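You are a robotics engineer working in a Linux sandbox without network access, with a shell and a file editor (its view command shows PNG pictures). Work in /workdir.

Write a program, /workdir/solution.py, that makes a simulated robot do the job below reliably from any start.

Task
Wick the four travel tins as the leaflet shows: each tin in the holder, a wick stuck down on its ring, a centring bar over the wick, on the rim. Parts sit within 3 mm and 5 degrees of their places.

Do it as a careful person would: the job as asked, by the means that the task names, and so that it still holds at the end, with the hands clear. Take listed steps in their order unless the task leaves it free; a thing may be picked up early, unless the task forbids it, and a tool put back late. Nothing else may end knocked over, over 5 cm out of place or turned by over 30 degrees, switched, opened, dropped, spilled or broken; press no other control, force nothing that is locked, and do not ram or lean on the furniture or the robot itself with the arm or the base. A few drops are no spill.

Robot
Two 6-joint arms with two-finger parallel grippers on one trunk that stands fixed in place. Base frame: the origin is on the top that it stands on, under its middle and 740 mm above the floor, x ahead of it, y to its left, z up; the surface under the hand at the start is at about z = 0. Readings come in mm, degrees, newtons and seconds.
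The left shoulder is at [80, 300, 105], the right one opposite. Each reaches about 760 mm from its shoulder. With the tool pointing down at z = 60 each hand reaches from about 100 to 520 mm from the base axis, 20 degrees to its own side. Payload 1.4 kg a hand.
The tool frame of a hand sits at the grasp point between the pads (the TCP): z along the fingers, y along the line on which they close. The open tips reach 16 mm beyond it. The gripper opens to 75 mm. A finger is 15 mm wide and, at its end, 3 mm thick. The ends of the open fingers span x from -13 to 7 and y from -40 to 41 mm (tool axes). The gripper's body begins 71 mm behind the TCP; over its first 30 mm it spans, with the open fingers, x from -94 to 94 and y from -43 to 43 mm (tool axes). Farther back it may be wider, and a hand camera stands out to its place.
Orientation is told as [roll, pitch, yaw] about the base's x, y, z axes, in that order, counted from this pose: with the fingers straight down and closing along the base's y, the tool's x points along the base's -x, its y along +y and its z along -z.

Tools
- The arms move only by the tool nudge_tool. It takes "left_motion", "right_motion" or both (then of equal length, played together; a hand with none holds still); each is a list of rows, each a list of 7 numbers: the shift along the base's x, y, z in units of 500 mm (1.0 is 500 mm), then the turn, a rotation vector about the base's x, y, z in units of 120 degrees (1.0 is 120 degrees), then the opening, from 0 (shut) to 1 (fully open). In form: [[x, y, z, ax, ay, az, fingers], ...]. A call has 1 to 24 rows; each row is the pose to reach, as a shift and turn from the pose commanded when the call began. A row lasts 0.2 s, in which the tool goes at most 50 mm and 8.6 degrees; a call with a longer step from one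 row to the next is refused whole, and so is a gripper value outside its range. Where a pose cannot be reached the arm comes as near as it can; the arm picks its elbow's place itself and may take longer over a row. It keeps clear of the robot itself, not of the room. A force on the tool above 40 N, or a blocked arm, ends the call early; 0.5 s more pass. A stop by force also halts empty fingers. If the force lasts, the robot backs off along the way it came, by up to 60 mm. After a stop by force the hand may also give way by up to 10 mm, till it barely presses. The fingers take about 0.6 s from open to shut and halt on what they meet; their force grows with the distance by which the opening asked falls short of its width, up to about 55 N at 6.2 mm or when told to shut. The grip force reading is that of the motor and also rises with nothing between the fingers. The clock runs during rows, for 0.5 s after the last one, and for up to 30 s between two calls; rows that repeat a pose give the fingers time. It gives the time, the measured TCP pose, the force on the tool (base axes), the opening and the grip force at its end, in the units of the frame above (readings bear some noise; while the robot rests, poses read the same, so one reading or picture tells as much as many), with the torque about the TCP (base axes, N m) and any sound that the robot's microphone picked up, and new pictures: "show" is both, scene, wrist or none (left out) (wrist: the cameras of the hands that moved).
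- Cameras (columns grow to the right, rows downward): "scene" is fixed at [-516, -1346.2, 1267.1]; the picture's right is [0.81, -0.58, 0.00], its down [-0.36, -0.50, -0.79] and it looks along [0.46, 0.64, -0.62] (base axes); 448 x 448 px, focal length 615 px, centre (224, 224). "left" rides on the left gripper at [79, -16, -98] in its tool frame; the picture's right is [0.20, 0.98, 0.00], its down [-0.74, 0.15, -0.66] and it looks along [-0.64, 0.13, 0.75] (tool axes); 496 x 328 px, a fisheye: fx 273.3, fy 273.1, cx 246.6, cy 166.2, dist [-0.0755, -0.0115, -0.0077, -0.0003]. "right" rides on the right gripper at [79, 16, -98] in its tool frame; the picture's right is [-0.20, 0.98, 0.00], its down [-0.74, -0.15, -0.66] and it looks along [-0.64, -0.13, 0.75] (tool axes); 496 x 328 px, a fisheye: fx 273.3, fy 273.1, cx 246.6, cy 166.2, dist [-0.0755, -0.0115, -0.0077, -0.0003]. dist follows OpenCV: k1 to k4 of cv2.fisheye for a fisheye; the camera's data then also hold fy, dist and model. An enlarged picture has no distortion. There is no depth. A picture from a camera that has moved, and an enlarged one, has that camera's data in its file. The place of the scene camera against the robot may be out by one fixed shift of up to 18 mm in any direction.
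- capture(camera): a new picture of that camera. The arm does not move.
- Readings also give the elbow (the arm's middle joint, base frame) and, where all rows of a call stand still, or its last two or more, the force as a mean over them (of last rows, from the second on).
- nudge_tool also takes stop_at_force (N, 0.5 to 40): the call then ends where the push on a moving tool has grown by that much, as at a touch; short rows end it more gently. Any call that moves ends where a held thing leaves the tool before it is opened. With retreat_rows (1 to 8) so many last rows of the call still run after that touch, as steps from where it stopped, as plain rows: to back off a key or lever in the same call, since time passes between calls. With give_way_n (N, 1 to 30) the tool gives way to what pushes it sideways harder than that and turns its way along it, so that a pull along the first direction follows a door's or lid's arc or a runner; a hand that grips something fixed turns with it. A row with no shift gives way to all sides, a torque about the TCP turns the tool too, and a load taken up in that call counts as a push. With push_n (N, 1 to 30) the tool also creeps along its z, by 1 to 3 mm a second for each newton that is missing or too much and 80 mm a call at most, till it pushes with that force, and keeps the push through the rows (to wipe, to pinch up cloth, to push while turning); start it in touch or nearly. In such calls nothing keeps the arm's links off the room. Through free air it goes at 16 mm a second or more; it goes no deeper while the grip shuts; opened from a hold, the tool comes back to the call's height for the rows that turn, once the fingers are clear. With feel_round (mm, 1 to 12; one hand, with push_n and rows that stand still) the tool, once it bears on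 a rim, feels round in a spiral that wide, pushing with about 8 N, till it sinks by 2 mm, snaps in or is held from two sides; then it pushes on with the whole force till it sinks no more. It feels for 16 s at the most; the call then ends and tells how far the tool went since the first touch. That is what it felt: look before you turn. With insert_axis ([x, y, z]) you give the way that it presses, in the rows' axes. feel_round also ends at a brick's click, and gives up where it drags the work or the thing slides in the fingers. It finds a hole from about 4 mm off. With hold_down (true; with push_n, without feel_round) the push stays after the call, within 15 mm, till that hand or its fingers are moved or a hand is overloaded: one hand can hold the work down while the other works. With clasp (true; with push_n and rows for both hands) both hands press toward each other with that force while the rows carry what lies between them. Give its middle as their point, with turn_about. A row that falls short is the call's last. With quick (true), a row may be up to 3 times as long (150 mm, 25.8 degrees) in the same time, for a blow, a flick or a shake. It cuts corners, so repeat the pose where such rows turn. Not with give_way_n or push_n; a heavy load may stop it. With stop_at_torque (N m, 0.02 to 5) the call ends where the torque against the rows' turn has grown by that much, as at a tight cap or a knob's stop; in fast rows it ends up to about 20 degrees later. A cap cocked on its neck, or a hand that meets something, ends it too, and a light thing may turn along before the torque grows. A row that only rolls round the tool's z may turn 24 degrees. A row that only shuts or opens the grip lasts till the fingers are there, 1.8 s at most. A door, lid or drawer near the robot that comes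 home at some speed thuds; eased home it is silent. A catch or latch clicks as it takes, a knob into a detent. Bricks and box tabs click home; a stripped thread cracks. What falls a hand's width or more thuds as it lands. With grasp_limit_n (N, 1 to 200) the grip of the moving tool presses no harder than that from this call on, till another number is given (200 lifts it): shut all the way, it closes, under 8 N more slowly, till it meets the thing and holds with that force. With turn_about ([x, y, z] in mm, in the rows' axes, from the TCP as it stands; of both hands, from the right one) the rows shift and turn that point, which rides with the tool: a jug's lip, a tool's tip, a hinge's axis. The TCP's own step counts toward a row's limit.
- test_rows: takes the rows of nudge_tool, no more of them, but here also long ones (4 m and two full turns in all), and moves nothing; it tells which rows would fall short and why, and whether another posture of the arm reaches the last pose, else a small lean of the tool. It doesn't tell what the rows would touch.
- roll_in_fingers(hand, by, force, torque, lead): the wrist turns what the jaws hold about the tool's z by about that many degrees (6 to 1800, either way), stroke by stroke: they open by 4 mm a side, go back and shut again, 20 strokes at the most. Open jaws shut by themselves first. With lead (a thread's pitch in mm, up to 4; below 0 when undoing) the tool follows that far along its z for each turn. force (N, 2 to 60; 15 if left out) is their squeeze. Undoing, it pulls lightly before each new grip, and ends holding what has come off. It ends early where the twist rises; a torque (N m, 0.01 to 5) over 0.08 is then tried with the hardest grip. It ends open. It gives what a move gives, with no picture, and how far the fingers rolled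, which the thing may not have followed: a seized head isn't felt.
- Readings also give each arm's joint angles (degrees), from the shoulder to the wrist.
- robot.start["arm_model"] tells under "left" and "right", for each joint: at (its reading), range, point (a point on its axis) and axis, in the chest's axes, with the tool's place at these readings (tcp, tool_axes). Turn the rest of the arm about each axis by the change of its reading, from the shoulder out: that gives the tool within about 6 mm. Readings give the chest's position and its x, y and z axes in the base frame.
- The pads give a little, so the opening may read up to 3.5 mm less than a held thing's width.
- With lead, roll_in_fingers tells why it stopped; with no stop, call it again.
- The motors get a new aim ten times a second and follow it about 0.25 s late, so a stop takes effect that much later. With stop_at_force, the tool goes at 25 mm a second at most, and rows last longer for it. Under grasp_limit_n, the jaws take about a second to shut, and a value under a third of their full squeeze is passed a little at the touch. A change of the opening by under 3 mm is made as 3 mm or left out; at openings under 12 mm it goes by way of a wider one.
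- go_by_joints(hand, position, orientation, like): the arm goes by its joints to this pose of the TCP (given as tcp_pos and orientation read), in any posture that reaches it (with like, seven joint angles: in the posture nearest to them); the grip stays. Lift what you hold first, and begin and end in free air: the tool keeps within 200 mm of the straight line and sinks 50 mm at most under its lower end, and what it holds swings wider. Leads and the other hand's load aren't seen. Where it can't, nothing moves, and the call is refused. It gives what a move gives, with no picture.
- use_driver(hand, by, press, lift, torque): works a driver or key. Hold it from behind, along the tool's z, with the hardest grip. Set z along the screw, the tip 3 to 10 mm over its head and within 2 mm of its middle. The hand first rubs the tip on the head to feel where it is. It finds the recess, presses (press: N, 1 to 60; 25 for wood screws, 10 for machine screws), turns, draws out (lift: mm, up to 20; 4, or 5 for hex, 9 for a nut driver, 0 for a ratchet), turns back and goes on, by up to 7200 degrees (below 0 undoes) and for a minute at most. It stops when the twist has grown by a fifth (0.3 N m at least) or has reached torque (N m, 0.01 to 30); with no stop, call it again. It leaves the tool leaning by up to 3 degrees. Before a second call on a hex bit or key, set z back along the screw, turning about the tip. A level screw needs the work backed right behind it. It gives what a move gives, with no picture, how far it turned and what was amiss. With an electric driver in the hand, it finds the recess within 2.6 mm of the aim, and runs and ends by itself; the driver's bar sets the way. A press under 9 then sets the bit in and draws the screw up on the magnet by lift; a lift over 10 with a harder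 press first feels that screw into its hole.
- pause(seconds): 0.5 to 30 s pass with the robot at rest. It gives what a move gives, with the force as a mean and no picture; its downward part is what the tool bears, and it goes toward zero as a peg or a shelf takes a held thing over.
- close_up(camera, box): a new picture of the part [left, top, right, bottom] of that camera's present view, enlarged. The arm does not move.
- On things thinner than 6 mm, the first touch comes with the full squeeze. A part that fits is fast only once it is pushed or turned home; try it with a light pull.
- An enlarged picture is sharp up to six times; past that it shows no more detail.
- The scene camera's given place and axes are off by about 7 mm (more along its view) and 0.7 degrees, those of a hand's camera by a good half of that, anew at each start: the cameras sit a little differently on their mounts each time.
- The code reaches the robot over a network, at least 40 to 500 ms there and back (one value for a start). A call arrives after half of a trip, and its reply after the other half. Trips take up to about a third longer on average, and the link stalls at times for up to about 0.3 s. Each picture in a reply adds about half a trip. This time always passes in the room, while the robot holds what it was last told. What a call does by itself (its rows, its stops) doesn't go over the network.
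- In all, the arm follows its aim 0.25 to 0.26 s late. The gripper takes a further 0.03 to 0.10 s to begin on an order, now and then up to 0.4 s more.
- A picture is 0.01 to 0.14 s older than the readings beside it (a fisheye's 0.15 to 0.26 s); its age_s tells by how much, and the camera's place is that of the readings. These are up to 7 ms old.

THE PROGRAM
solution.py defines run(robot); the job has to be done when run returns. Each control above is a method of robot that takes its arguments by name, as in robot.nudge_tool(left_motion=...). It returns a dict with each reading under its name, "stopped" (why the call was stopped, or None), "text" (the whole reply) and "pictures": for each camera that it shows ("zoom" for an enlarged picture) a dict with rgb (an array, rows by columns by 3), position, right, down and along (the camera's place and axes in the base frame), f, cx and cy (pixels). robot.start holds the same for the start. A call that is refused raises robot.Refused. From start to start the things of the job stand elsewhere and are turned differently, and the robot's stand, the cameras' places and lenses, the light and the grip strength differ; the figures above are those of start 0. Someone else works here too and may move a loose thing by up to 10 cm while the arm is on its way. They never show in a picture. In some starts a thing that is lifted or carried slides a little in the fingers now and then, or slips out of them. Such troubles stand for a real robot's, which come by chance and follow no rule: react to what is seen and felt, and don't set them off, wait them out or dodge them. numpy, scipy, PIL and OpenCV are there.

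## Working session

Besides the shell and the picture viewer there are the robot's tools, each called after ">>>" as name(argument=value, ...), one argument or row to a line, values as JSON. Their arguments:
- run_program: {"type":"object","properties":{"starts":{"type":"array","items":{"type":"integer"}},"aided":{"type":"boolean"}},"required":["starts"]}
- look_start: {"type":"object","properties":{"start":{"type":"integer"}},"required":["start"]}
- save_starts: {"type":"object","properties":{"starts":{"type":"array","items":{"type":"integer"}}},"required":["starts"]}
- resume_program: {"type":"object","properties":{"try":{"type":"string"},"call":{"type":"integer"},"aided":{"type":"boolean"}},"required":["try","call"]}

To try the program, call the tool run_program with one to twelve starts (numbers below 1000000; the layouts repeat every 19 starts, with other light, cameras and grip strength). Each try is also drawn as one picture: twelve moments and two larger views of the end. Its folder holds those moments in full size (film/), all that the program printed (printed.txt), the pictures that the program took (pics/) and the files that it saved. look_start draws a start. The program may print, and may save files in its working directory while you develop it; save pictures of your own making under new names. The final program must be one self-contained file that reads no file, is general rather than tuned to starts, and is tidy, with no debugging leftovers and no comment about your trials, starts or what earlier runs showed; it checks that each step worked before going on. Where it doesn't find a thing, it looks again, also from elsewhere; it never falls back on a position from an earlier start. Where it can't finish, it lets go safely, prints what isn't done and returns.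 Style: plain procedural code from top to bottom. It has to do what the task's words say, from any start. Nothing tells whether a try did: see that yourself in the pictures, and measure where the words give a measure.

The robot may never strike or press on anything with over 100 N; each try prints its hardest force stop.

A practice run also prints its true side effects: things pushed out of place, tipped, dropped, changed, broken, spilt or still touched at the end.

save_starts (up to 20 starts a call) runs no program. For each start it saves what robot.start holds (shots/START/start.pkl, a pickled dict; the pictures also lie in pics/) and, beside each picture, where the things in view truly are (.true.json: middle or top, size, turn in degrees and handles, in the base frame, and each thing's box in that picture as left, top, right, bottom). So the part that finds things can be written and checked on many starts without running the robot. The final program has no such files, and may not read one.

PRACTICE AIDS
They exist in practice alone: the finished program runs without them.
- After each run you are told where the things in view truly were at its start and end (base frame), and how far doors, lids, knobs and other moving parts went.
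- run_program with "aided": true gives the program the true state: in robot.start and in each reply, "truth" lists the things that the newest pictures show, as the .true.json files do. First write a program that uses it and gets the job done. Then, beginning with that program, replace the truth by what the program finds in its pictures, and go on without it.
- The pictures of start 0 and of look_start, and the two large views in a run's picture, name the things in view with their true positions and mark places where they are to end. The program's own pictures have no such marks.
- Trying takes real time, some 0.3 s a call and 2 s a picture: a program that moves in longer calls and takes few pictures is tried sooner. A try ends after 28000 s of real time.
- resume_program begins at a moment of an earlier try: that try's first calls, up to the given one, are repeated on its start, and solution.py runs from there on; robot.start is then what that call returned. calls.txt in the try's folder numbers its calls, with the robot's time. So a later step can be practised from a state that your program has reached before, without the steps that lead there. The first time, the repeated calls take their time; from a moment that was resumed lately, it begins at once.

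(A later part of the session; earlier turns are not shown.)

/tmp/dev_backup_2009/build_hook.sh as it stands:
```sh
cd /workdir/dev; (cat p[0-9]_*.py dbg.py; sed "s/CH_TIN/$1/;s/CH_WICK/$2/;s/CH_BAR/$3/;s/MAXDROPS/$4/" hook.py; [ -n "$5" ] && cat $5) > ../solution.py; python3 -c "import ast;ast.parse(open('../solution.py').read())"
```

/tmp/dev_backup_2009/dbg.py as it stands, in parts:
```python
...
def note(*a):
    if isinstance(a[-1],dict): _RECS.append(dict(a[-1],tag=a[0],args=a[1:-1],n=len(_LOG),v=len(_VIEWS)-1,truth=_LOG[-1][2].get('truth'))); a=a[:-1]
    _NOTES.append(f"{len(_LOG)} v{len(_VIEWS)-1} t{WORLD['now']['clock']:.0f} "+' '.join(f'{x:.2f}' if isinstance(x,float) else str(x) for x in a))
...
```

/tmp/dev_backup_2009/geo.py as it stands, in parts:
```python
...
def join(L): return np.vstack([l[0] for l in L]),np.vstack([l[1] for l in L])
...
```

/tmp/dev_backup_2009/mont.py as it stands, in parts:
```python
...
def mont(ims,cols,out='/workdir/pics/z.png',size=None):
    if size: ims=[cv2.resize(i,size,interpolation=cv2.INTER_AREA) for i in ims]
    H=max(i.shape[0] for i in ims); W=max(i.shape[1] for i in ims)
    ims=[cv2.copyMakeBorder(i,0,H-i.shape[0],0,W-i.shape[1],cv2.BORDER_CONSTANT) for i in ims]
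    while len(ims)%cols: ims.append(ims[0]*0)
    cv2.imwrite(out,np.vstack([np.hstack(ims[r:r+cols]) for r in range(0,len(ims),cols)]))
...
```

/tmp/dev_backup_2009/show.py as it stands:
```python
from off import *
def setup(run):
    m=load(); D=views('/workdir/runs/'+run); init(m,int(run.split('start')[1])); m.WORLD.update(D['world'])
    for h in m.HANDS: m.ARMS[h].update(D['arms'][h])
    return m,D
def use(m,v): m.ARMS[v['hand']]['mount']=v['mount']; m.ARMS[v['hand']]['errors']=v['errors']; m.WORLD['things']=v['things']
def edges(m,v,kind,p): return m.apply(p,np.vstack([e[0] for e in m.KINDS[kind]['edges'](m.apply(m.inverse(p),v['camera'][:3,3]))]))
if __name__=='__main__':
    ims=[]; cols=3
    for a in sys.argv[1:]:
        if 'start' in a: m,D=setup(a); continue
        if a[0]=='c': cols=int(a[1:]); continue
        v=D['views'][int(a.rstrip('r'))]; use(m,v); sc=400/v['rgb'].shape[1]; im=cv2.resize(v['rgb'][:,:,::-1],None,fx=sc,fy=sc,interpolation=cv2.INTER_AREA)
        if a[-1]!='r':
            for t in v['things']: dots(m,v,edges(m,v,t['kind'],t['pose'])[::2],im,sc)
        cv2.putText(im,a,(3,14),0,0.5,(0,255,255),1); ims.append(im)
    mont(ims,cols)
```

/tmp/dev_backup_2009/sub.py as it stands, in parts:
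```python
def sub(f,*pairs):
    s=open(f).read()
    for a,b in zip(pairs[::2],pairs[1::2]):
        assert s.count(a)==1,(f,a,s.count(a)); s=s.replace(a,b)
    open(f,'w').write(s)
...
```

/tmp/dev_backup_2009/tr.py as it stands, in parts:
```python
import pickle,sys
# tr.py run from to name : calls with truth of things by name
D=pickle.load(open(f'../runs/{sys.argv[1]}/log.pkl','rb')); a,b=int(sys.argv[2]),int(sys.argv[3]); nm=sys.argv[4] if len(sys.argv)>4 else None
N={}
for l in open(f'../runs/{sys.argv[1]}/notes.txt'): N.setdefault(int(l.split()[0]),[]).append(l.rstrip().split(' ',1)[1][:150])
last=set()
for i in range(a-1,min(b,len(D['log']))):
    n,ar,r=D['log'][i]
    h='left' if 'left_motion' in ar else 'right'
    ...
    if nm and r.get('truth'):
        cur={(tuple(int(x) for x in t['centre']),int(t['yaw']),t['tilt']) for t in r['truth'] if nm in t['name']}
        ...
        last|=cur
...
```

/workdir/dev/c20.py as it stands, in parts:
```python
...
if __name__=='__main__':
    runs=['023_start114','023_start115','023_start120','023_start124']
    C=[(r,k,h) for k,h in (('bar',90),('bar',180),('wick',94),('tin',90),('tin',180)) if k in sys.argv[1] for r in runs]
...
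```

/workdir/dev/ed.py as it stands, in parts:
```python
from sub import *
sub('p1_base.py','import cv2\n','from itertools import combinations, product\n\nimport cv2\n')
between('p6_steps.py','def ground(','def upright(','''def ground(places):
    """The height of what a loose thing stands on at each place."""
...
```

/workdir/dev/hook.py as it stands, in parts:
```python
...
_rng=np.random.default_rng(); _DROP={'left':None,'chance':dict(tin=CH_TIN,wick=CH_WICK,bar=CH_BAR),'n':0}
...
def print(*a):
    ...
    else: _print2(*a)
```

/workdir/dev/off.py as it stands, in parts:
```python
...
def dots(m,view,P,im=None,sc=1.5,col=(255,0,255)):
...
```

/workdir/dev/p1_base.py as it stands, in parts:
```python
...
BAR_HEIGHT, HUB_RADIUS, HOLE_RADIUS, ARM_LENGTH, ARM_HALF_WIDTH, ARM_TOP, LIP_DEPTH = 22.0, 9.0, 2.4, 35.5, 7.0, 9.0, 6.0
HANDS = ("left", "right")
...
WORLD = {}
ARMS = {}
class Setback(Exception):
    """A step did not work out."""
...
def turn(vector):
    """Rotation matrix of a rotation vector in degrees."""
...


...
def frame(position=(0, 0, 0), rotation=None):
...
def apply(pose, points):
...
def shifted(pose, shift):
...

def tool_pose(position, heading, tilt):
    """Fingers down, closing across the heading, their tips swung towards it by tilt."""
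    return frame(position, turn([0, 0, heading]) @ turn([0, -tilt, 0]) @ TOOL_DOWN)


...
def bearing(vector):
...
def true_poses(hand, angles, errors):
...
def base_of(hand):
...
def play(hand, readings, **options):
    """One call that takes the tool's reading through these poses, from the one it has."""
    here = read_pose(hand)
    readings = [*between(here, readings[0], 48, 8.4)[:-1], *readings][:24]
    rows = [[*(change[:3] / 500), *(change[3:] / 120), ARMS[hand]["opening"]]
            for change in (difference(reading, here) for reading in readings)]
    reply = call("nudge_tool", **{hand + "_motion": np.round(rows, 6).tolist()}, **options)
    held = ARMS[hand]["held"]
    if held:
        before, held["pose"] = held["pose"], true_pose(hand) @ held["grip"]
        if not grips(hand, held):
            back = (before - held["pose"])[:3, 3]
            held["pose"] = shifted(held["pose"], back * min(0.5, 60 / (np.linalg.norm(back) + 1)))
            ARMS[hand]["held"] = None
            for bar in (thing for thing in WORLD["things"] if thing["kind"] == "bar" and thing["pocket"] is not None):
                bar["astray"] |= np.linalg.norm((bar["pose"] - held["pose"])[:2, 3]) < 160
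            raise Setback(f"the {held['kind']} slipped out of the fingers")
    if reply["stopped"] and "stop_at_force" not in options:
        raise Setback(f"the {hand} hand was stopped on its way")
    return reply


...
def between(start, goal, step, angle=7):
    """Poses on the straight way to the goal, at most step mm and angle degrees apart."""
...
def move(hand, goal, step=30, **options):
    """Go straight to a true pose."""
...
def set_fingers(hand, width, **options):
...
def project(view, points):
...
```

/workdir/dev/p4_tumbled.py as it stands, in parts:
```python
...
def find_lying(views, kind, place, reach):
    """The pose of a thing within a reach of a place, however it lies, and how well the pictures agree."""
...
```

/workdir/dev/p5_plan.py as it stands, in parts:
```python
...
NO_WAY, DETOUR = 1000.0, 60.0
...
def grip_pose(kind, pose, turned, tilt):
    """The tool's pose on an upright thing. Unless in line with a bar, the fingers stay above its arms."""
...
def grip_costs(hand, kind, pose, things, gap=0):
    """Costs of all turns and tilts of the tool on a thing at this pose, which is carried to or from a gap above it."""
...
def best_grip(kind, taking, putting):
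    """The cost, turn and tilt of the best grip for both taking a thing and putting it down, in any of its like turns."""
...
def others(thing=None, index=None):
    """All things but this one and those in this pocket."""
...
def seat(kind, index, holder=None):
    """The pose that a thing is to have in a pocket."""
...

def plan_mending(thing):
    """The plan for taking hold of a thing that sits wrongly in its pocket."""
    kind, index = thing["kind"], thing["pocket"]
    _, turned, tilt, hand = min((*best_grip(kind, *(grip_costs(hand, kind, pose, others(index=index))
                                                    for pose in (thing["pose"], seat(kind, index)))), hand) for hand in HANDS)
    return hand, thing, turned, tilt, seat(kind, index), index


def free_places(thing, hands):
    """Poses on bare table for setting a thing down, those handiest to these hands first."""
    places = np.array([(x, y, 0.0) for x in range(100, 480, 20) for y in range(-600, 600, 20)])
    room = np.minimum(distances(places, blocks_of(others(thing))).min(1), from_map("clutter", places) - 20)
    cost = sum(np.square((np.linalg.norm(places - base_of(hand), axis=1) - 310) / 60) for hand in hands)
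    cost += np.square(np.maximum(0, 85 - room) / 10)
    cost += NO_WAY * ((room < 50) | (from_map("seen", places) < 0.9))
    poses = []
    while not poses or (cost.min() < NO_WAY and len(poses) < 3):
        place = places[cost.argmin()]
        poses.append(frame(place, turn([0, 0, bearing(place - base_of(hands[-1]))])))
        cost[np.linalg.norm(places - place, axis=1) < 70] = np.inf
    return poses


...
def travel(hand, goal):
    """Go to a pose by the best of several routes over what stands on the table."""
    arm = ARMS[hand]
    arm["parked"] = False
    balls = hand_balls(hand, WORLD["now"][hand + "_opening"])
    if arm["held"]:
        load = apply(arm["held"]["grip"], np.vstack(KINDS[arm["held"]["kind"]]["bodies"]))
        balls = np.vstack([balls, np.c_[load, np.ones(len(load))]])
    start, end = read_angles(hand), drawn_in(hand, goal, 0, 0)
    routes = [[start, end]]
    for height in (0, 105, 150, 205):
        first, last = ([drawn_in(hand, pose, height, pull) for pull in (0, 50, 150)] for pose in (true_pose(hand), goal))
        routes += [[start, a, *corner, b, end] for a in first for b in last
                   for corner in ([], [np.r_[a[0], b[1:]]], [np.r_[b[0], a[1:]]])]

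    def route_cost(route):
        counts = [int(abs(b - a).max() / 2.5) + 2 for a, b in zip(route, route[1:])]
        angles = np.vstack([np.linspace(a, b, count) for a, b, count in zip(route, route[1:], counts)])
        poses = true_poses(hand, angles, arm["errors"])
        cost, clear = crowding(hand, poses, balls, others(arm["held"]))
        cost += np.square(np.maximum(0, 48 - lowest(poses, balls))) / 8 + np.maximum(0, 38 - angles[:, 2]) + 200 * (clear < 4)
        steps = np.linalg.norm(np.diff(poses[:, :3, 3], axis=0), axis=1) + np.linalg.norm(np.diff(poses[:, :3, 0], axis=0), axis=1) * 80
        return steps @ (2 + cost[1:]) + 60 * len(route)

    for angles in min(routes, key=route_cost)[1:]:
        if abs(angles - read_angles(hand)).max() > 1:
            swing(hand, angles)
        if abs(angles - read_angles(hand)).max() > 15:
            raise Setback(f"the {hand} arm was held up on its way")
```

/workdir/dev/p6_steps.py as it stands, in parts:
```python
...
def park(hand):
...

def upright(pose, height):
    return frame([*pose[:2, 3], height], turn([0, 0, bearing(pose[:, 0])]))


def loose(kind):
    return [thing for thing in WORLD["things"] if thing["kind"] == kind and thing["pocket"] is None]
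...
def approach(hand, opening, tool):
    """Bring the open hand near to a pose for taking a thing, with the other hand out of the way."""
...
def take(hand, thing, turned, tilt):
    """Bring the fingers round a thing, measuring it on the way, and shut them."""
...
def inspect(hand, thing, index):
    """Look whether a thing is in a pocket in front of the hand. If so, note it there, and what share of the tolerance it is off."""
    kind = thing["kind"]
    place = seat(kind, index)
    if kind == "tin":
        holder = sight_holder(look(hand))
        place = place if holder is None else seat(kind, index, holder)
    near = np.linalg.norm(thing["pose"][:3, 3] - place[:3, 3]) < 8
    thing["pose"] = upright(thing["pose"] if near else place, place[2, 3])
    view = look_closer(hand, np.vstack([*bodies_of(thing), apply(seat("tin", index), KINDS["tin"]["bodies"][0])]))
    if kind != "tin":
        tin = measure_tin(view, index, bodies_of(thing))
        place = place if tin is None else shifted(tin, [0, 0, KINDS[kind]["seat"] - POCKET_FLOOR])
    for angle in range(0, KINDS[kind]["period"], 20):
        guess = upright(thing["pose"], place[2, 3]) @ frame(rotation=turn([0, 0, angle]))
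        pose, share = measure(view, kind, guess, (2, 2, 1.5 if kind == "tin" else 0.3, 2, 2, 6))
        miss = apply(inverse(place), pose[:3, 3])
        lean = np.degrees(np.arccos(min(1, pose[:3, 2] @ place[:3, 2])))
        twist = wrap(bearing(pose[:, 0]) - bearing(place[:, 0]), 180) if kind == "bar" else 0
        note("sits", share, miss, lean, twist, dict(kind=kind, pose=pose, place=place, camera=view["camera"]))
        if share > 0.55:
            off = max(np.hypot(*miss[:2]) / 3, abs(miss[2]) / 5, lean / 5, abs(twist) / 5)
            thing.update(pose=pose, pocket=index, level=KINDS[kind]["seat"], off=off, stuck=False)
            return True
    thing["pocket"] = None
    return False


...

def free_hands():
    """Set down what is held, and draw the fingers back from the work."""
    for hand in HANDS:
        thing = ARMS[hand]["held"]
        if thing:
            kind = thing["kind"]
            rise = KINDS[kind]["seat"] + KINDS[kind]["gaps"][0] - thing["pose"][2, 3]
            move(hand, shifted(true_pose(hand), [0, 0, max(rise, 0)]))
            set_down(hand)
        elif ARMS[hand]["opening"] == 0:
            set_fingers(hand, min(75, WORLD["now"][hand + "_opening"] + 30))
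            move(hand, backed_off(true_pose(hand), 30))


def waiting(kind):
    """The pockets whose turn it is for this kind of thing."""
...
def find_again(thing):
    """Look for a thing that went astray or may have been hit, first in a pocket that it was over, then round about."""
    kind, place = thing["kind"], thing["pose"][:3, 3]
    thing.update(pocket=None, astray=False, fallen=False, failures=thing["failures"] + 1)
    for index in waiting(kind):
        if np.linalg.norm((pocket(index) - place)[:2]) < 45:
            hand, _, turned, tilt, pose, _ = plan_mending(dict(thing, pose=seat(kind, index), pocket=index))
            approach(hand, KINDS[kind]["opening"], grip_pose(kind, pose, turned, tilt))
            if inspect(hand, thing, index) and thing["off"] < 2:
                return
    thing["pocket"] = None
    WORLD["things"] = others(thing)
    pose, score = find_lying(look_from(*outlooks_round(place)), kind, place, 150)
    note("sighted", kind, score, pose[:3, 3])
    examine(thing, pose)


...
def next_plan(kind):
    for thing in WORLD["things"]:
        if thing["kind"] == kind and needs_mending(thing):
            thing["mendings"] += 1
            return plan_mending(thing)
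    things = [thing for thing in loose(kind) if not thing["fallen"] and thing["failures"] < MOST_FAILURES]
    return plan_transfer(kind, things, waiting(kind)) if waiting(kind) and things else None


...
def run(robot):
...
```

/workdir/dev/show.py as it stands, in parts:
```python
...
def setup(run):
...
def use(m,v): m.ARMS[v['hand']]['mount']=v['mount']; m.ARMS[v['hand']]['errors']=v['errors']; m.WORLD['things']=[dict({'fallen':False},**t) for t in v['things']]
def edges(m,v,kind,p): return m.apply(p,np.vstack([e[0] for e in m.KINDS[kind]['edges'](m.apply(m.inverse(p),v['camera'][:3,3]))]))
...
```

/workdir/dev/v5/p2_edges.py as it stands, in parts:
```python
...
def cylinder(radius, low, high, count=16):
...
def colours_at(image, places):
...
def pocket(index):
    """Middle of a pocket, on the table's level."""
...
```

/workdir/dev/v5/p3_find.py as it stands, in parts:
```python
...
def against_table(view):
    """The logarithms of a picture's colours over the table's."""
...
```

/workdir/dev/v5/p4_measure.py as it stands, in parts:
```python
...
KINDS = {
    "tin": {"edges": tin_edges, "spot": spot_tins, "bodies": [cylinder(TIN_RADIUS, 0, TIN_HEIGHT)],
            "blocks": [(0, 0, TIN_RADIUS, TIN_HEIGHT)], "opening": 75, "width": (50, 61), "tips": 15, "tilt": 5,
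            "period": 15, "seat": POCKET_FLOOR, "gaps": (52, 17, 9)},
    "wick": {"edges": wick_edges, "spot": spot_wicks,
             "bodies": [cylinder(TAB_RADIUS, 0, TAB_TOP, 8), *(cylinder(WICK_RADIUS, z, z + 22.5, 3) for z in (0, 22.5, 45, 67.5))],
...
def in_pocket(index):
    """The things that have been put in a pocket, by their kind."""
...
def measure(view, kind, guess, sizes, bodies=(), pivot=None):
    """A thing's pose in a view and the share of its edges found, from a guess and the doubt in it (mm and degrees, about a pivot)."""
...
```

```bash
cd /workdir/dev; python3 tr.py 025_start136 274 790 'tabbed wick' -q | grep truth | cut -c1-200; python3 tr.py 025_start136 385 408 | cut -c1-150 | grep -v sits
```

```text
274    truth ((136, -579, 45), -86, 0) ((443, -203, 51), 73, 0) ((457, -157, 51), 73, 0) ((471, -111, 51), 73, 0)
286    truth ((436, -208, 101), 72, 0)
287    truth ((319, -220, 111), 44, 0)
289    truth ((320, -219, 64), 43, 1)
290    truth ((321, -219, 64), 43, 1)
291    truth ((321, -219, 62), 42, 0)
292    truth ((320, -220, 59), 42, 0)
293    truth ((320, -220, 58), 42, 0)
295    truth ((319, -221, 55), 42, 0)
296    truth ((319, -220, 55), 42, 0)
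307    truth ((456, -157, 51), 73, 0) ((470, -111, 51), 73, 0)
308    truth ((449, -162, 103), 72, 0)
309    truth ((318, -130, 107), 58, 0)
311    truth ((319, -130, 112), 57, 1)
312    truth ((320, -134, 69), 57, 1)
314    truth ((320, -132, 65), 57, 0)
315    truth ((319, -131, 62), 57, 0)
317    truth ((318, -132, 59), 57, 0)
318    truth ((319, -131, 59), 57, 1)
319    truth ((319, -131, 55), 57, 1)
320    truth ((319, -132, 55), 57, 1)
322    truth ((320, -131, 55), 57, 0)
332    truth ((465, -119, 102), 73, 0)
333    truth ((420, -141, 102), 73, 0)
334    truth ((319, -306, 110), -2, 1)
336    truth ((319, -310, 112), -2, 1)
337    truth ((316, -310, 68), -2, 0)
339    truth ((318, -310, 66), -2, 0)
340    truth ((319, -309, 65), -2, 1)
341    truth ((318, -309, 62), -2, 0)
342    truth ((319, -309, 61), -2, 0)
343    truth ((318, -309, 59), -2, 0)
344    truth ((318, -309, 55), -2, 0)
360    truth ((133, -568, 96), -86, 0)
361    truth ((398, -313, 108), -13, 2)
362    truth ((319, -39, 110), 36, 1)
363    truth ((319, -38, 110), 36, 1)
364    truth ((319, -41, 113), 36, 1)
365    truth ((318, -44, 66), 35, 1)
366    truth ((318, -44, 65), 35, 1)
367    truth ((321, -41, 66), 35, 1)
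368    truth ((320, -42, 64), 35, 1)
369    truth ((320, -42, 63), 34, 1)
370    truth ((320, -42, 59), 34, 1)
371    truth ((320, -42, 58), 34, 1)
372    truth ((321, -41, 55), 34, 1)
373    truth ((321, -41, 55), 34, 2)
375    truth ((321, -41, 55), 33, 2)
376    truth ((322, -41, 55), 33, 0)
405    truth ((322, -131, 55), 59, 4)
406    truth ((332, -245, 49), 39, 41) ((335, -108, 47), 61, 44)
549    truth ((321, -282, 46), -43, 98)
678    truth ((318, -309, 55), -2, 1) ((321, -282, 45), -43, 98)
680    truth ((319, -310, 56), -2, 2) ((321, -282, 46), -42, 96)
681    truth ((320, -310, 56), -2, 4) ((321, -282, 47), -42, 95)
682    truth ((321, -310, 56), -2, 4) ((321, -282, 46), -42, 95)
683    truth ((323, -310, 55), -2, 7) ((323, -281, 45), -45, 96)
684    truth ((320, -309, 55), -3, 3) ((328, -287, 45), 102, 49)
685    truth ((321, -307, 56), -9, 4) ((329, -284, 45), 59, 50)
686    truth ((321, -308, 55), -10, 2) ((330, -287, 45), 56, 49)
691    truth ((321, -307, 56), -10, 3) ((331, -286, 45), 55, 50)
693    truth ((321, -306, 56), -10, 4) ((331, -286, 44), 54, 51)
694    truth ((322, -306, 56), -10, 5) ((331, -287, 44), 52, 52)
695    truth ((322, -305, 56), -10, 6) ((332, -287, 44), 51, 54)
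696    truth ((321, -306, 55), -11, 3) ((335, -294, 43), 88, 53)
697    truth ((325, -311, 56), -11, 6) ((336, -295, 43), 105, 54)
698    truth ((325, -311, 56), -11, 7)
699    truth ((320, -310, 55), -11, 2) ((336, -295, 42), 105, 54)
700    truth ((320, -310, 55), -11, 1)
701    truth ((321, -310, 55), -11, 1)
703    truth ((321, -310, 55), -11, 2)
704    truth ((320, -309, 55), -11, 1)
705    truth ((320, -309, 55), -11, 0)
706    truth ((335, -295, 43), 106, 54)
707    truth ((335, -295, 42), 106, 54)
750    truth ((320, -39, 55), 33, 3)
752    truth ((322, -40, 55), 33, 1)
753    truth ((321, -40, 55), 33, 1)
758    truth ((320, -39, 55), 33, 2)
385 r 1 [213.0, -563.4, 65.0] [-1.7, -11.2, -53.8] 35.6 F 0.2 
386 r 2 [215.9, -567.6, 26.3] [-1.9, -11.5, -53.7] 35.6 F -0.2 
387    v110 t677 size_up 0.93 [-0.6 -0.9  2.4 -1.3 -0.4  0.1]
388 r 1 [214.9, -567.6, 25.3] [-1.9, -11.3, -53.8] 35.6 F 0.4 
389 r 2 [214.5, -568.6, 25.3] [-2.1, -11.4, -53.9] 17.1 F 0.9 
390 r 3 [213.6, -565.4, 76.0] [-2.0, -11.3, -53.9] 17.1 F -0.8 
391 r 3 [204.0, -554.4, 154.0] [-2.1, -11.3, -54.0] 17.1 F -0.5 
392 r 20 [362.9, -243.6, 183.2] [-44.6, -30.5, 4.5] 39.1 F -0.3 
392    v110 t689 DROP bar 17
393 r 1 [364.8, -243.2, 215.3] [-44.4, -30.9, 4.3] 39.1 F -1.3 
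393    v110 t690 TEXT ['right hand out of reach, approached as far as the arm can: row 1 (row 1: joint 4 at its end (1 is at the shoulder); short by 9
394 r 2 [364.9, -243.5, 215.8] [-44.6, -31.0, 4.6] 0.0 F -0.3 
394    v110 t692 PRINT Trying again: the bar slipped out of the fingers.
395 r 2 [364.7, -244.1, 215.4] [-44.6, -31.1, 4.5] 30.1 F 0.9 
396 r 2 [364.6, -242.4, 216.5] [-44.5, -31.2, 4.6] 30.1 F -0.6 
396    v110 t695 TEXT ['right hand out of reach, approached as far as the arm can: row 1 (row 1: joint 4 at its end (1 is at the shoulder); short by 1
397 r 1 [370.7, -239.3, 215.3] [-43.4, -33.1, 4.0] 30.1 F 1.2 
398 r 14 [152.7, -613.7, 212.2] [-41.3, -35.9, -82.2] 30.1 F 0.4 
399 r 1 [115.6, -622.2, 214.7] [-41.5, -36.0, -88.4] 30.1 F 0.0 
400 r 10 [182.4, -509.5, 183.5] [-4.7, -7.0, -55.4] 30.1 F 0.3 
401 r 1 [192.6, -529.5, 180.2] [-1.3, -10.7, -58.9] 30.1 F 0.7 
402 l 2 [189.7, 522.2, 179.7] [-0.7, -9.6, 59.4] 36.0 F -0.2 
403 l 14 [273.7, 156.5, 180.8] [-0.8, -9.6, -33.3] 36.0 F 0.6 
404 l 5 [161.2, 64.5, 176.7] [-0.7, -9.5, -67.7] 36.0 F 1.0 
405 l 10 [253.4, -196.5, 62.3] [-9.7, -11.4, 0.2] 36.0 F 9.5 
406 l 1 [241.4, -216.8, 35.6] [-11.9, -6.1, 1.1] 36.0 F -1.5 
407    v111 t717 tin 0 [-1.1 -0.4 -0.1 -0.1 -0.  -0. ]
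408 l 3 [219.9, -162.6, 115.0] [-10.1, -5.1, 1.1] 36.0 F 1.1 
```

View /workdir/runs/025_start136/film.png

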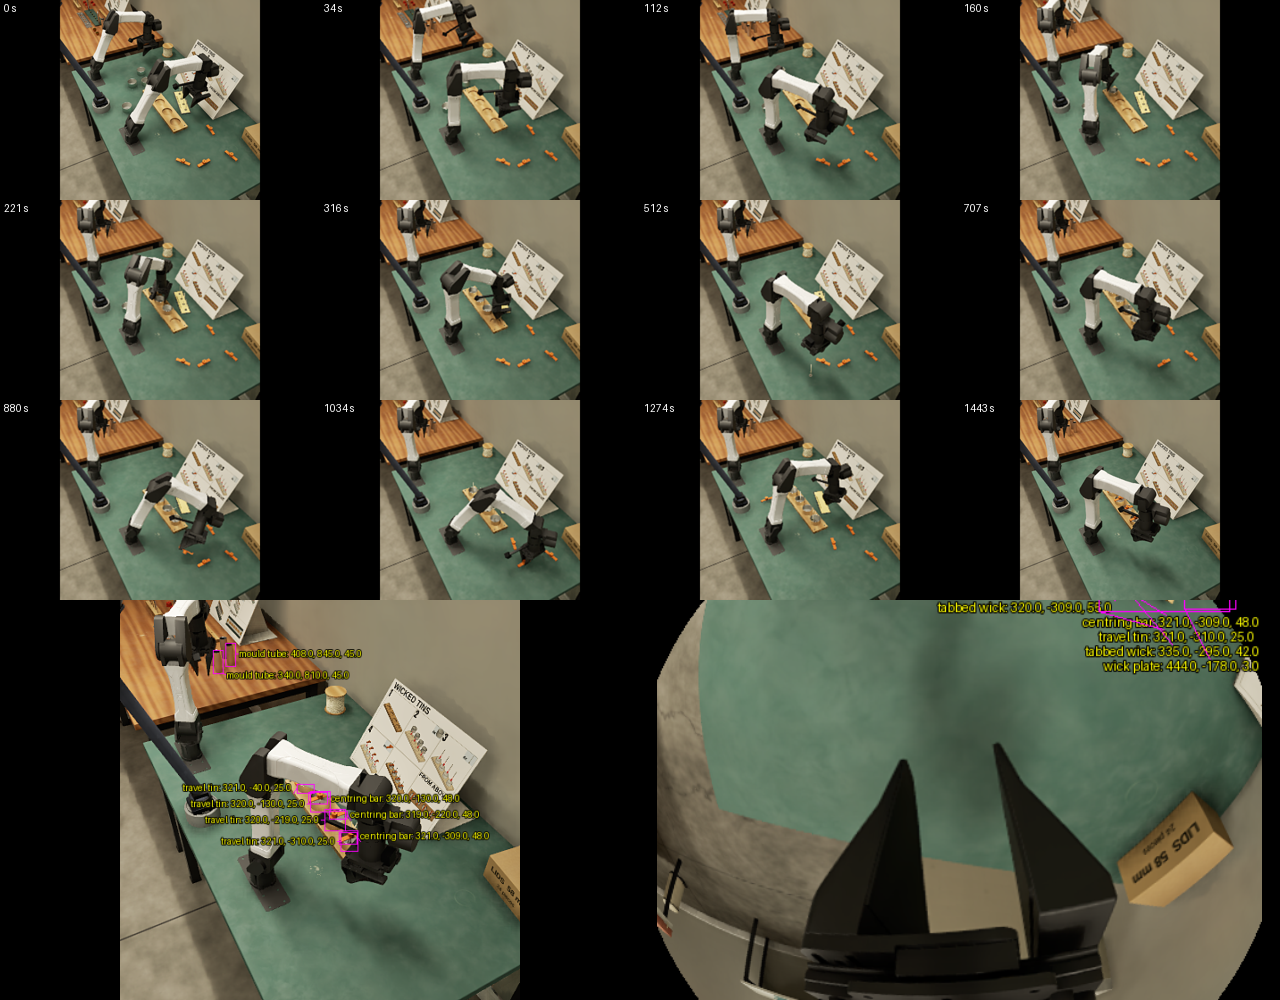

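```bash
cd /workdir/dev; export OMP_NUM_THREADS=1 OPENBLAS_NUM_THREADS=1; cat > c21.py <<'EOF'
from show import *
m,D=setup('025_start136'); v=D['views'][111]; use(m,v)
for h in m.HANDS: m.ARMS[h]['tried']={k:[] for k in m.KINDS}
th=[t for t in m.WORLD['things'] if t['kind']=='bar' and abs(t['pose'][0,3]-330)<60 and t['pose'][1,3]>-400][0]; print(th['pose'][:3,3])
th['pose']=m.shifted(th['pose'],[0,0,120])
for label in ('with','without'):
    print(label,[(h,round(m.best_grip('bar',0,m.grip_costs(h,'bar',m.seat('bar',1),m.others(index=1)))[0])) for h in m.HANDS]); m.WORLD['things']=m.others(th)
EOF
python3 c21.py; cat > c22.py <<'EOF'
from show import *
from multiprocessing import Pool
import os
def one(run):
    m,D=setup(run); out=[]
    for rec in D['recs']:
        if rec['tag']=='aim' and rec['kind']=='bar' and rec['args'][0]==72:
            v=D['views'][rec['v']]; use(m,v); g=m.shifted(rec['place'],[0,0,m.KINDS['wick']['seat']-m.KINDS['bar']['seat']])
            bodies=[m.apply(rec['pose'],b) for b in m.KINDS['bar']['bodies']]
            p,s=m.measure(v,'wick',g,(2,2,0.5,2,2,6),bodies)
            tip=m.apply(p,[0,0,90])-m.apply(g,[0,0,90])
            out.append(f"{s:.2f}/{np.hypot(*tip[:2]):.0f}")
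    return run[4:]+' '+' '.join(out)
with Pool(2) as P: print('\n'.join(P.map(one,[os.path.basename(r) for pat in sys.argv[1:] for r in sorted(glob.glob(f'../runs/{pat}*'))])))
EOF
python3 c22.py 023 025
```

```text
[ 325.  -330.    37.6]
with [('left', 44), ('right', 0)]
without [('left', 44), ('right', 0)]
start114 0.00/2 0.65/0 0.65/2 0.75/1
start115 0.61/2 0.74/2 0.62/1 0.82/2 0.80/2
start116 0.00/0 0.62/2 0.64/0 0.65/0
start117 0.64/2 0.58/1 0.66/2 0.74/0 0.87/1
start118 0.00/1 0.79/2 0.68/0 0.75/0
start119 0.78/1 0.78/1 0.78/2 0.78/2 0.65/1
start120 0.62/0 0.68/1 0.00/2 0.59/1 0.72/0
start121 0.62/1 0.72/0 0.75/0 0.50/3
start122 0.70/1 0.61/0 0.56/1 0.71/1
start123 0.67/1 0.73/0 0.64/0 0.71/0
start124 0.63/1 0.75/1 0.69/1 0.78/1
start125 0.67/1 0.77/1 0.85/1 0.00/2
start134 0.63/2 0.68/2 0.78/2 0.86/3
start135 0.63/0 0.68/1 0.64/2 0.63/2
start136 0.67/1 0.00/1 0.80/2 0.00/3
start137 0.62/1 0.81/1 0.67/1 0.73/3
start138 0.67/2 0.68/2 0.73/2 0.74/2 0.77/2
start139 0.62/0 0.76/2 0.77/0 0.00/2
start140 0.64/0 0.74/1 0.65/0 0.75/1
start141 0.70/1 0.63/1 0.00/1 0.64/2
```

```bash
cd /workdir/dev; export OMP_NUM_THREADS=1 OPENBLAS_NUM_THREADS=1; sed -i "s/m.seat('bar',1),m.others(index=1)/m.seat('bar',0),m.others(index=0)/; s/\[0,0,120\]/[15,25,120]/" c21.py; python3 c21.py; cat > c23.py <<'EOF'
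from show import *
ims=[]
for run,ks in (('023_start114',[0]),('023_start116',[0]),('023_start118',[0]),('023_start125',[3]),('023_start121',[3]),('025_start136',[1,3]),('025_start139',[3])):
    m,D=setup(run); R=[r for r in D['recs'] if r['tag']=='aim' and r['kind']=='bar' and r['args'][0]==72]
    for k in ks:
        rec=R[k]; v=D['views'][rec['v']]; use(m,v); g=m.shifted(rec['place'],[0,0,m.KINDS['wick']['seat']-m.KINDS['bar']['seat']])
        im=cv2.resize(v['rgb'][:,:,::-1],(300,300),interpolation=cv2.INTER_AREA); dots(m,v,edges(m,v,'wick',g)[::5],im,300/v['rgb'].shape[1]); cv2.putText(im,run[9:],(3,14),0,0.5,(0,255,255),1); ims.append(im)
mont(ims,4)
EOF
python3 c23.py
```

```text
[ 325.  -330.    37.6]
with [('left', 1000), ('right', 1211)]
without [('left', 1000), ('right', 0)]
```

View /workdir/pics/z.png

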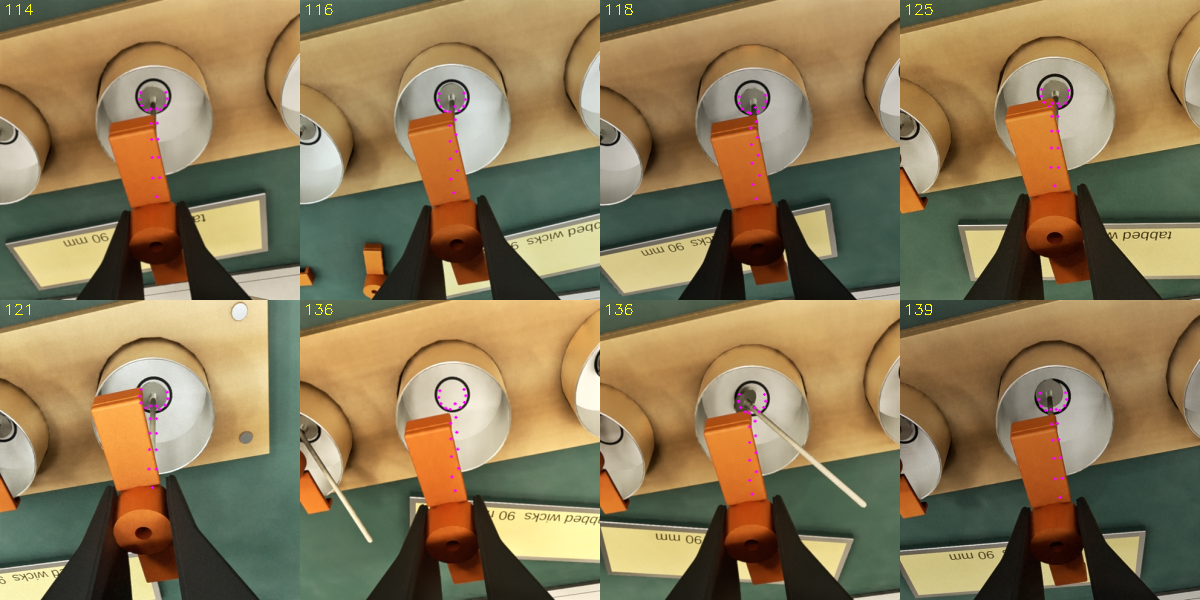

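```bash
cd /workdir/dev; export OMP_NUM_THREADS=1 OPENBLAS_NUM_THREADS=1; cat > c24.py <<'EOF'
from show import *
ims=[]
for run,ks in (('023_start114',[0,3]),('023_start124',[0,2]),('023_start121',[3]),('025_start136',[2,3,4])):
    m,D=setup(run); R=[r for r in D['recs'] if r['tag']=='sits' and r['kind']=='bar' and r['args'][0]>0.55]
    for k in ks:
        rec=R[k]; v=D['views'][rec['v']]; use(m,v); g=m.shifted(rec['place'],[0,0,m.KINDS['wick']['seat']-m.KINDS['bar']['seat']])
        im=cv2.resize(v['rgb'][:,:,::-1],(300,300),interpolation=cv2.INTER_AREA); dots(m,v,edges(m,v,'wick',g)[::5],im,300/v['rgb'].shape[1]); cv2.putText(im,run[9:],(3,14),0,0.5,(0,255,255),1); ims.append(im)
mont(ims,4)
EOF
python3 c24.py
```

```text
(no output)
```

View /workdir/pics/z.png

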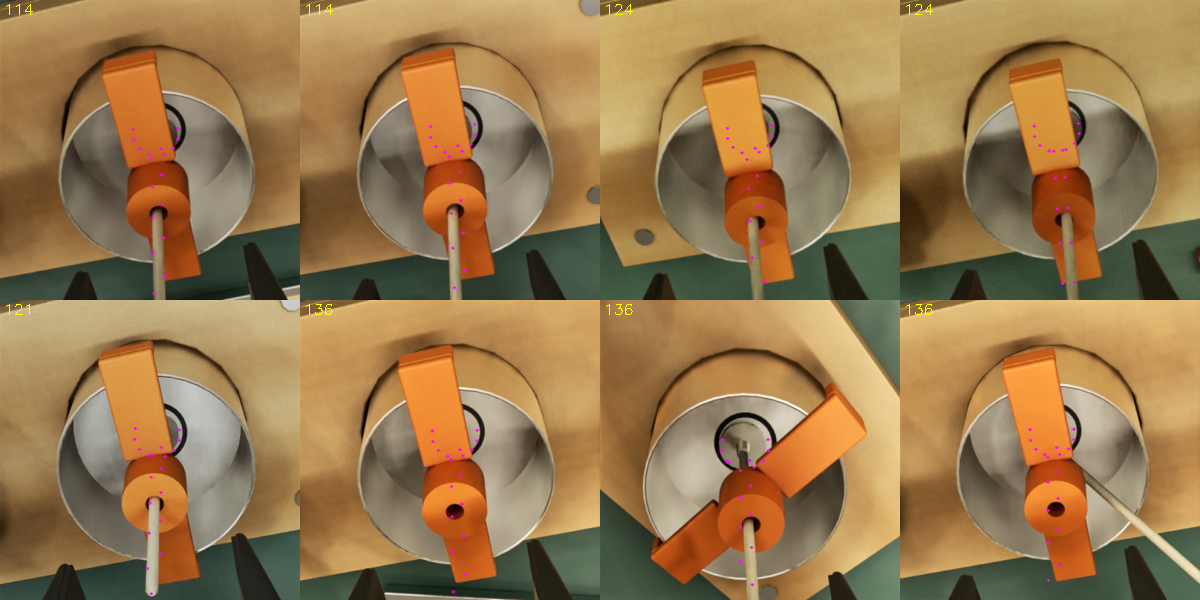

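```bash
cd /workdir/dev; export OMP_NUM_THREADS=1 OPENBLAS_NUM_THREADS=1; python3 - <<'EOF'
from sub import *
sub('p1_base.py','''            held["pose"] = shifted(held["pose"], back * min(0.5, 60 / (np.linalg.norm(back) + 1)))
''','''            held["pose"] = upright(shifted(held["pose"], back * min(0.5, 60 / (np.linalg.norm(back) + 1))), 0)
''','''def tool_pose(position''','''def upright(pose, height):
    return frame([*pose[:2, 3], height], turn([0, 0, bearing(pose[:, 0])]))


def tool_pose(position''')
sub('p6_steps.py','''def upright(pose, height):
    return frame([*pose[:2, 3], height], turn([0, 0, bearing(pose[:, 0])]))


''','',
'''            thing.update(pose=pose, pocket=index, level=KINDS[kind]["seat"], off=off, stuck=False)
''','''            thing.update(pose=pose, pocket=index, level=KINDS[kind]["seat"], off=off, stuck=False)
            if kind == "bar" and not is_threaded(view, pose):
                in_pocket(index)["wick"].update(pocket=None, astray=True)
''',
'''            thing["mendings"] += 1
            return plan_mending(thing)
''','''            thing["mendings"] += 1
            if plan := plan_mending(thing):
                return plan
''',
'''    free_hands()
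    for thing in sorted(''','''    free_hands()
    for things in map(in_pocket, range(4)):
        if "bar" in things and "wick" not in things and (plan := plan_mending(things["bar"])):
            things["bar"]["astray"] = True
            take(*plan[:4])
            return True
    for thing in sorted(''')
between('p6_steps.py','''    thing.update(pocket=None, astray=False, fallen=False''','''    pose, score = find_lying(look_from''','''    thing.update(pocket=None, astray=False, fallen=False, failures=thing["failures"] + 1)
    WORLD["things"] = others(thing)
    for index in (index for index in waiting(kind) if np.linalg.norm((pocket(index) - place)[:2]) < 45):
        if plan := plan_mending(dict(thing, pose=seat(kind, index), pocket=index)):
            hand, _, turned, tilt, pose, _ = plan
            approach(hand, KINDS[kind]["opening"], grip_pose(kind, pose, turned, tilt))
            if inspect(hand, thing, index) and thing["off"] < 2:
                WORLD["things"].append(thing)
                return
    thing["pocket"] = None
''')
between('p5_plan.py','def plan_mending','def free_places','''def plan_mending(thing):
    """The plan for taking hold of a thing that sits wrongly in its pocket, or None."""
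    kind, index = thing["kind"], thing["pocket"]
    cost, turned, tilt, hand = min((*best_grip(kind, *(grip_costs(hand, kind, pose, others(index=index))
                                                       for pose in (thing["pose"], seat(kind, index)))), hand) for hand in HANDS)
    return (hand, thing, turned, tilt, seat(kind, index), index) if cost < NO_WAY else None


''')
sub('p5_plan.py','''    routes = [[start, end]]
''','''    note("travel", float(np.linalg.norm((true_poses(hand, end[None], arm["errors"])[0] - goal)[:3, 3])))
    if np.linalg.norm((true_poses(hand, end[None], arm["errors"])[0] - goal)[:3, 3]) > 40:
        raise Setback(f"the {hand} hand does not reach its goal")
    routes = [[start, end]]
''')
open('p4_measure.py','a').write('''

def is_threaded(view, pose):
    """Whether a pale wick shows in front of the hub of a bar at this pose."""
    red, light, _ = colours_at(against_table(view), project(view, apply(pose, cylinder(1.2, BAR_HEIGHT + 4, BAR_HEIGHT + 8)))).T
    return np.mean(red - light < 0.5) > 0.2
''')
EOF
cat > c25.py <<'EOF'
from show import *
from multiprocessing import Pool
import os
def one(run):
    m,D=setup(run); out=[]
    for rec in D['recs']:
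        if rec['tag']=='sits' and rec['kind']=='bar' and rec['args'][0]>0.55:
            v=D['views'][rec['v']]; use(m,v)
            r,l,b=m.colours_at(m.against_table(v),m.project(v,m.apply(rec['pose'],m.cylinder(1.2,26,30)))).T
            r2,l2,b2=m.colours_at(m.against_table(v),m.project(v,m.apply(rec['pose'],m.cylinder(6.5,22,22)))).T
            out.append((round(float(np.percentile(r-l,20)),2),round(float(np.median(r2-l2)),2),round(float(np.percentile(r-b,20)),2),round(float(np.median(r2-b2)),2),run[9:]))
    return out
with Pool(2) as P: R=sum(P.map(one,[os.path.basename(r) for pat in sys.argv[1:] for r in sorted(glob.glob(f'../runs/{pat}*'))]),[])
print(len(R)); print(sorted(R)[-9:]); print(sorted(R,key=lambda r:r[1])[:6]); print(sorted(R,key=lambda r:r[2])[-6:]); print(sorted(R,key=lambda r:r[3])[:6])
EOF
python3 c25.py 017 018 022 023 024 025
```

```text
296
[(0.42, 1.05, 0.54, 2.08, '135'), (0.43, 0.72, 0.62, 1.15, '127'), (0.43, 1.02, 0.56, 1.97, '64'), (0.43, 1.04, 0.6, 2.08, '132'), (0.43, 1.1, 0.59, 2.24, '109'), (0.43, 1.1, 0.6, 2.21, '122'), (0.44, 1.03, 0.66, 2.0, '75'), (1.01, 0.9, 1.98, 1.76, '136'), (1.03, 0.95, 2.05, 1.85, '136')]
[(0.31, 0.67, 0.32, 1.41, '70'), (0.36, 0.67, 0.48, 1.26, '112'), (0.34, 0.7, 0.39, 1.4, '106'), (0.31, 0.7, 0.33, 1.42, '121'), (0.32, 0.71, 0.35, 1.47, '73'), (0.3, 0.72, 0.3, 1.44, '70')]
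[(0.43, 1.1, 0.6, 2.21, '122'), (0.43, 1.04, 0.6, 2.08, '132'), (0.43, 0.72, 0.62, 1.15, '127'), (0.44, 1.03, 0.66, 2.0, '75'), (1.01, 0.9, 1.98, 1.76, '136'), (1.03, 0.95, 2.05, 1.85, '136')]
[(0.43, 0.72, 0.62, 1.15, '127'), (0.31, 0.72, 0.19, 1.16, '140'), (0.41, 0.74, 0.57, 1.19, '128'), (0.36, 0.67, 0.48, 1.26, '112'), (0.35, 0.73, 0.45, 1.28, '132'), (0.38, 0.75, 0.5, 1.38, '55')]
```

```bash
cd /workdir/dev; sed -i 's/np.mean(red - light < 0.5) > 0.2/np.mean(red - light < 0.55) > 0.2/' p4_measure.py; cat > hook_knock.py <<'EOF'

# dev only: knock one wick loose before the bars
_transfer=transfer
def transfer(hand,thing,*a):
    if thing['kind']=='bar' and 'knocked' not in _DROP:
        _DROP['knocked']=1; i=int(_rng.integers(3)); p=pocket(i); h=bearing(p-base_of('right'))
        park('left'); set_fingers('right',14); travel('right',tool_pose(p+[-22,0,125],h+60,8)); move('right',tool_pose(p+[-22,0,92],h+60,8))
        move('right',tool_pose(p+[35,8,92],h+60,8)); move('right',tool_pose(p+[35,8,150],h+60,8)); note('DROP knocked',i)
    _transfer(hand,thing,*a)
EOF
sh build_hook.sh 0.1 0.25 0.35 2 hook_knock.py
```

```text
(no output)
```

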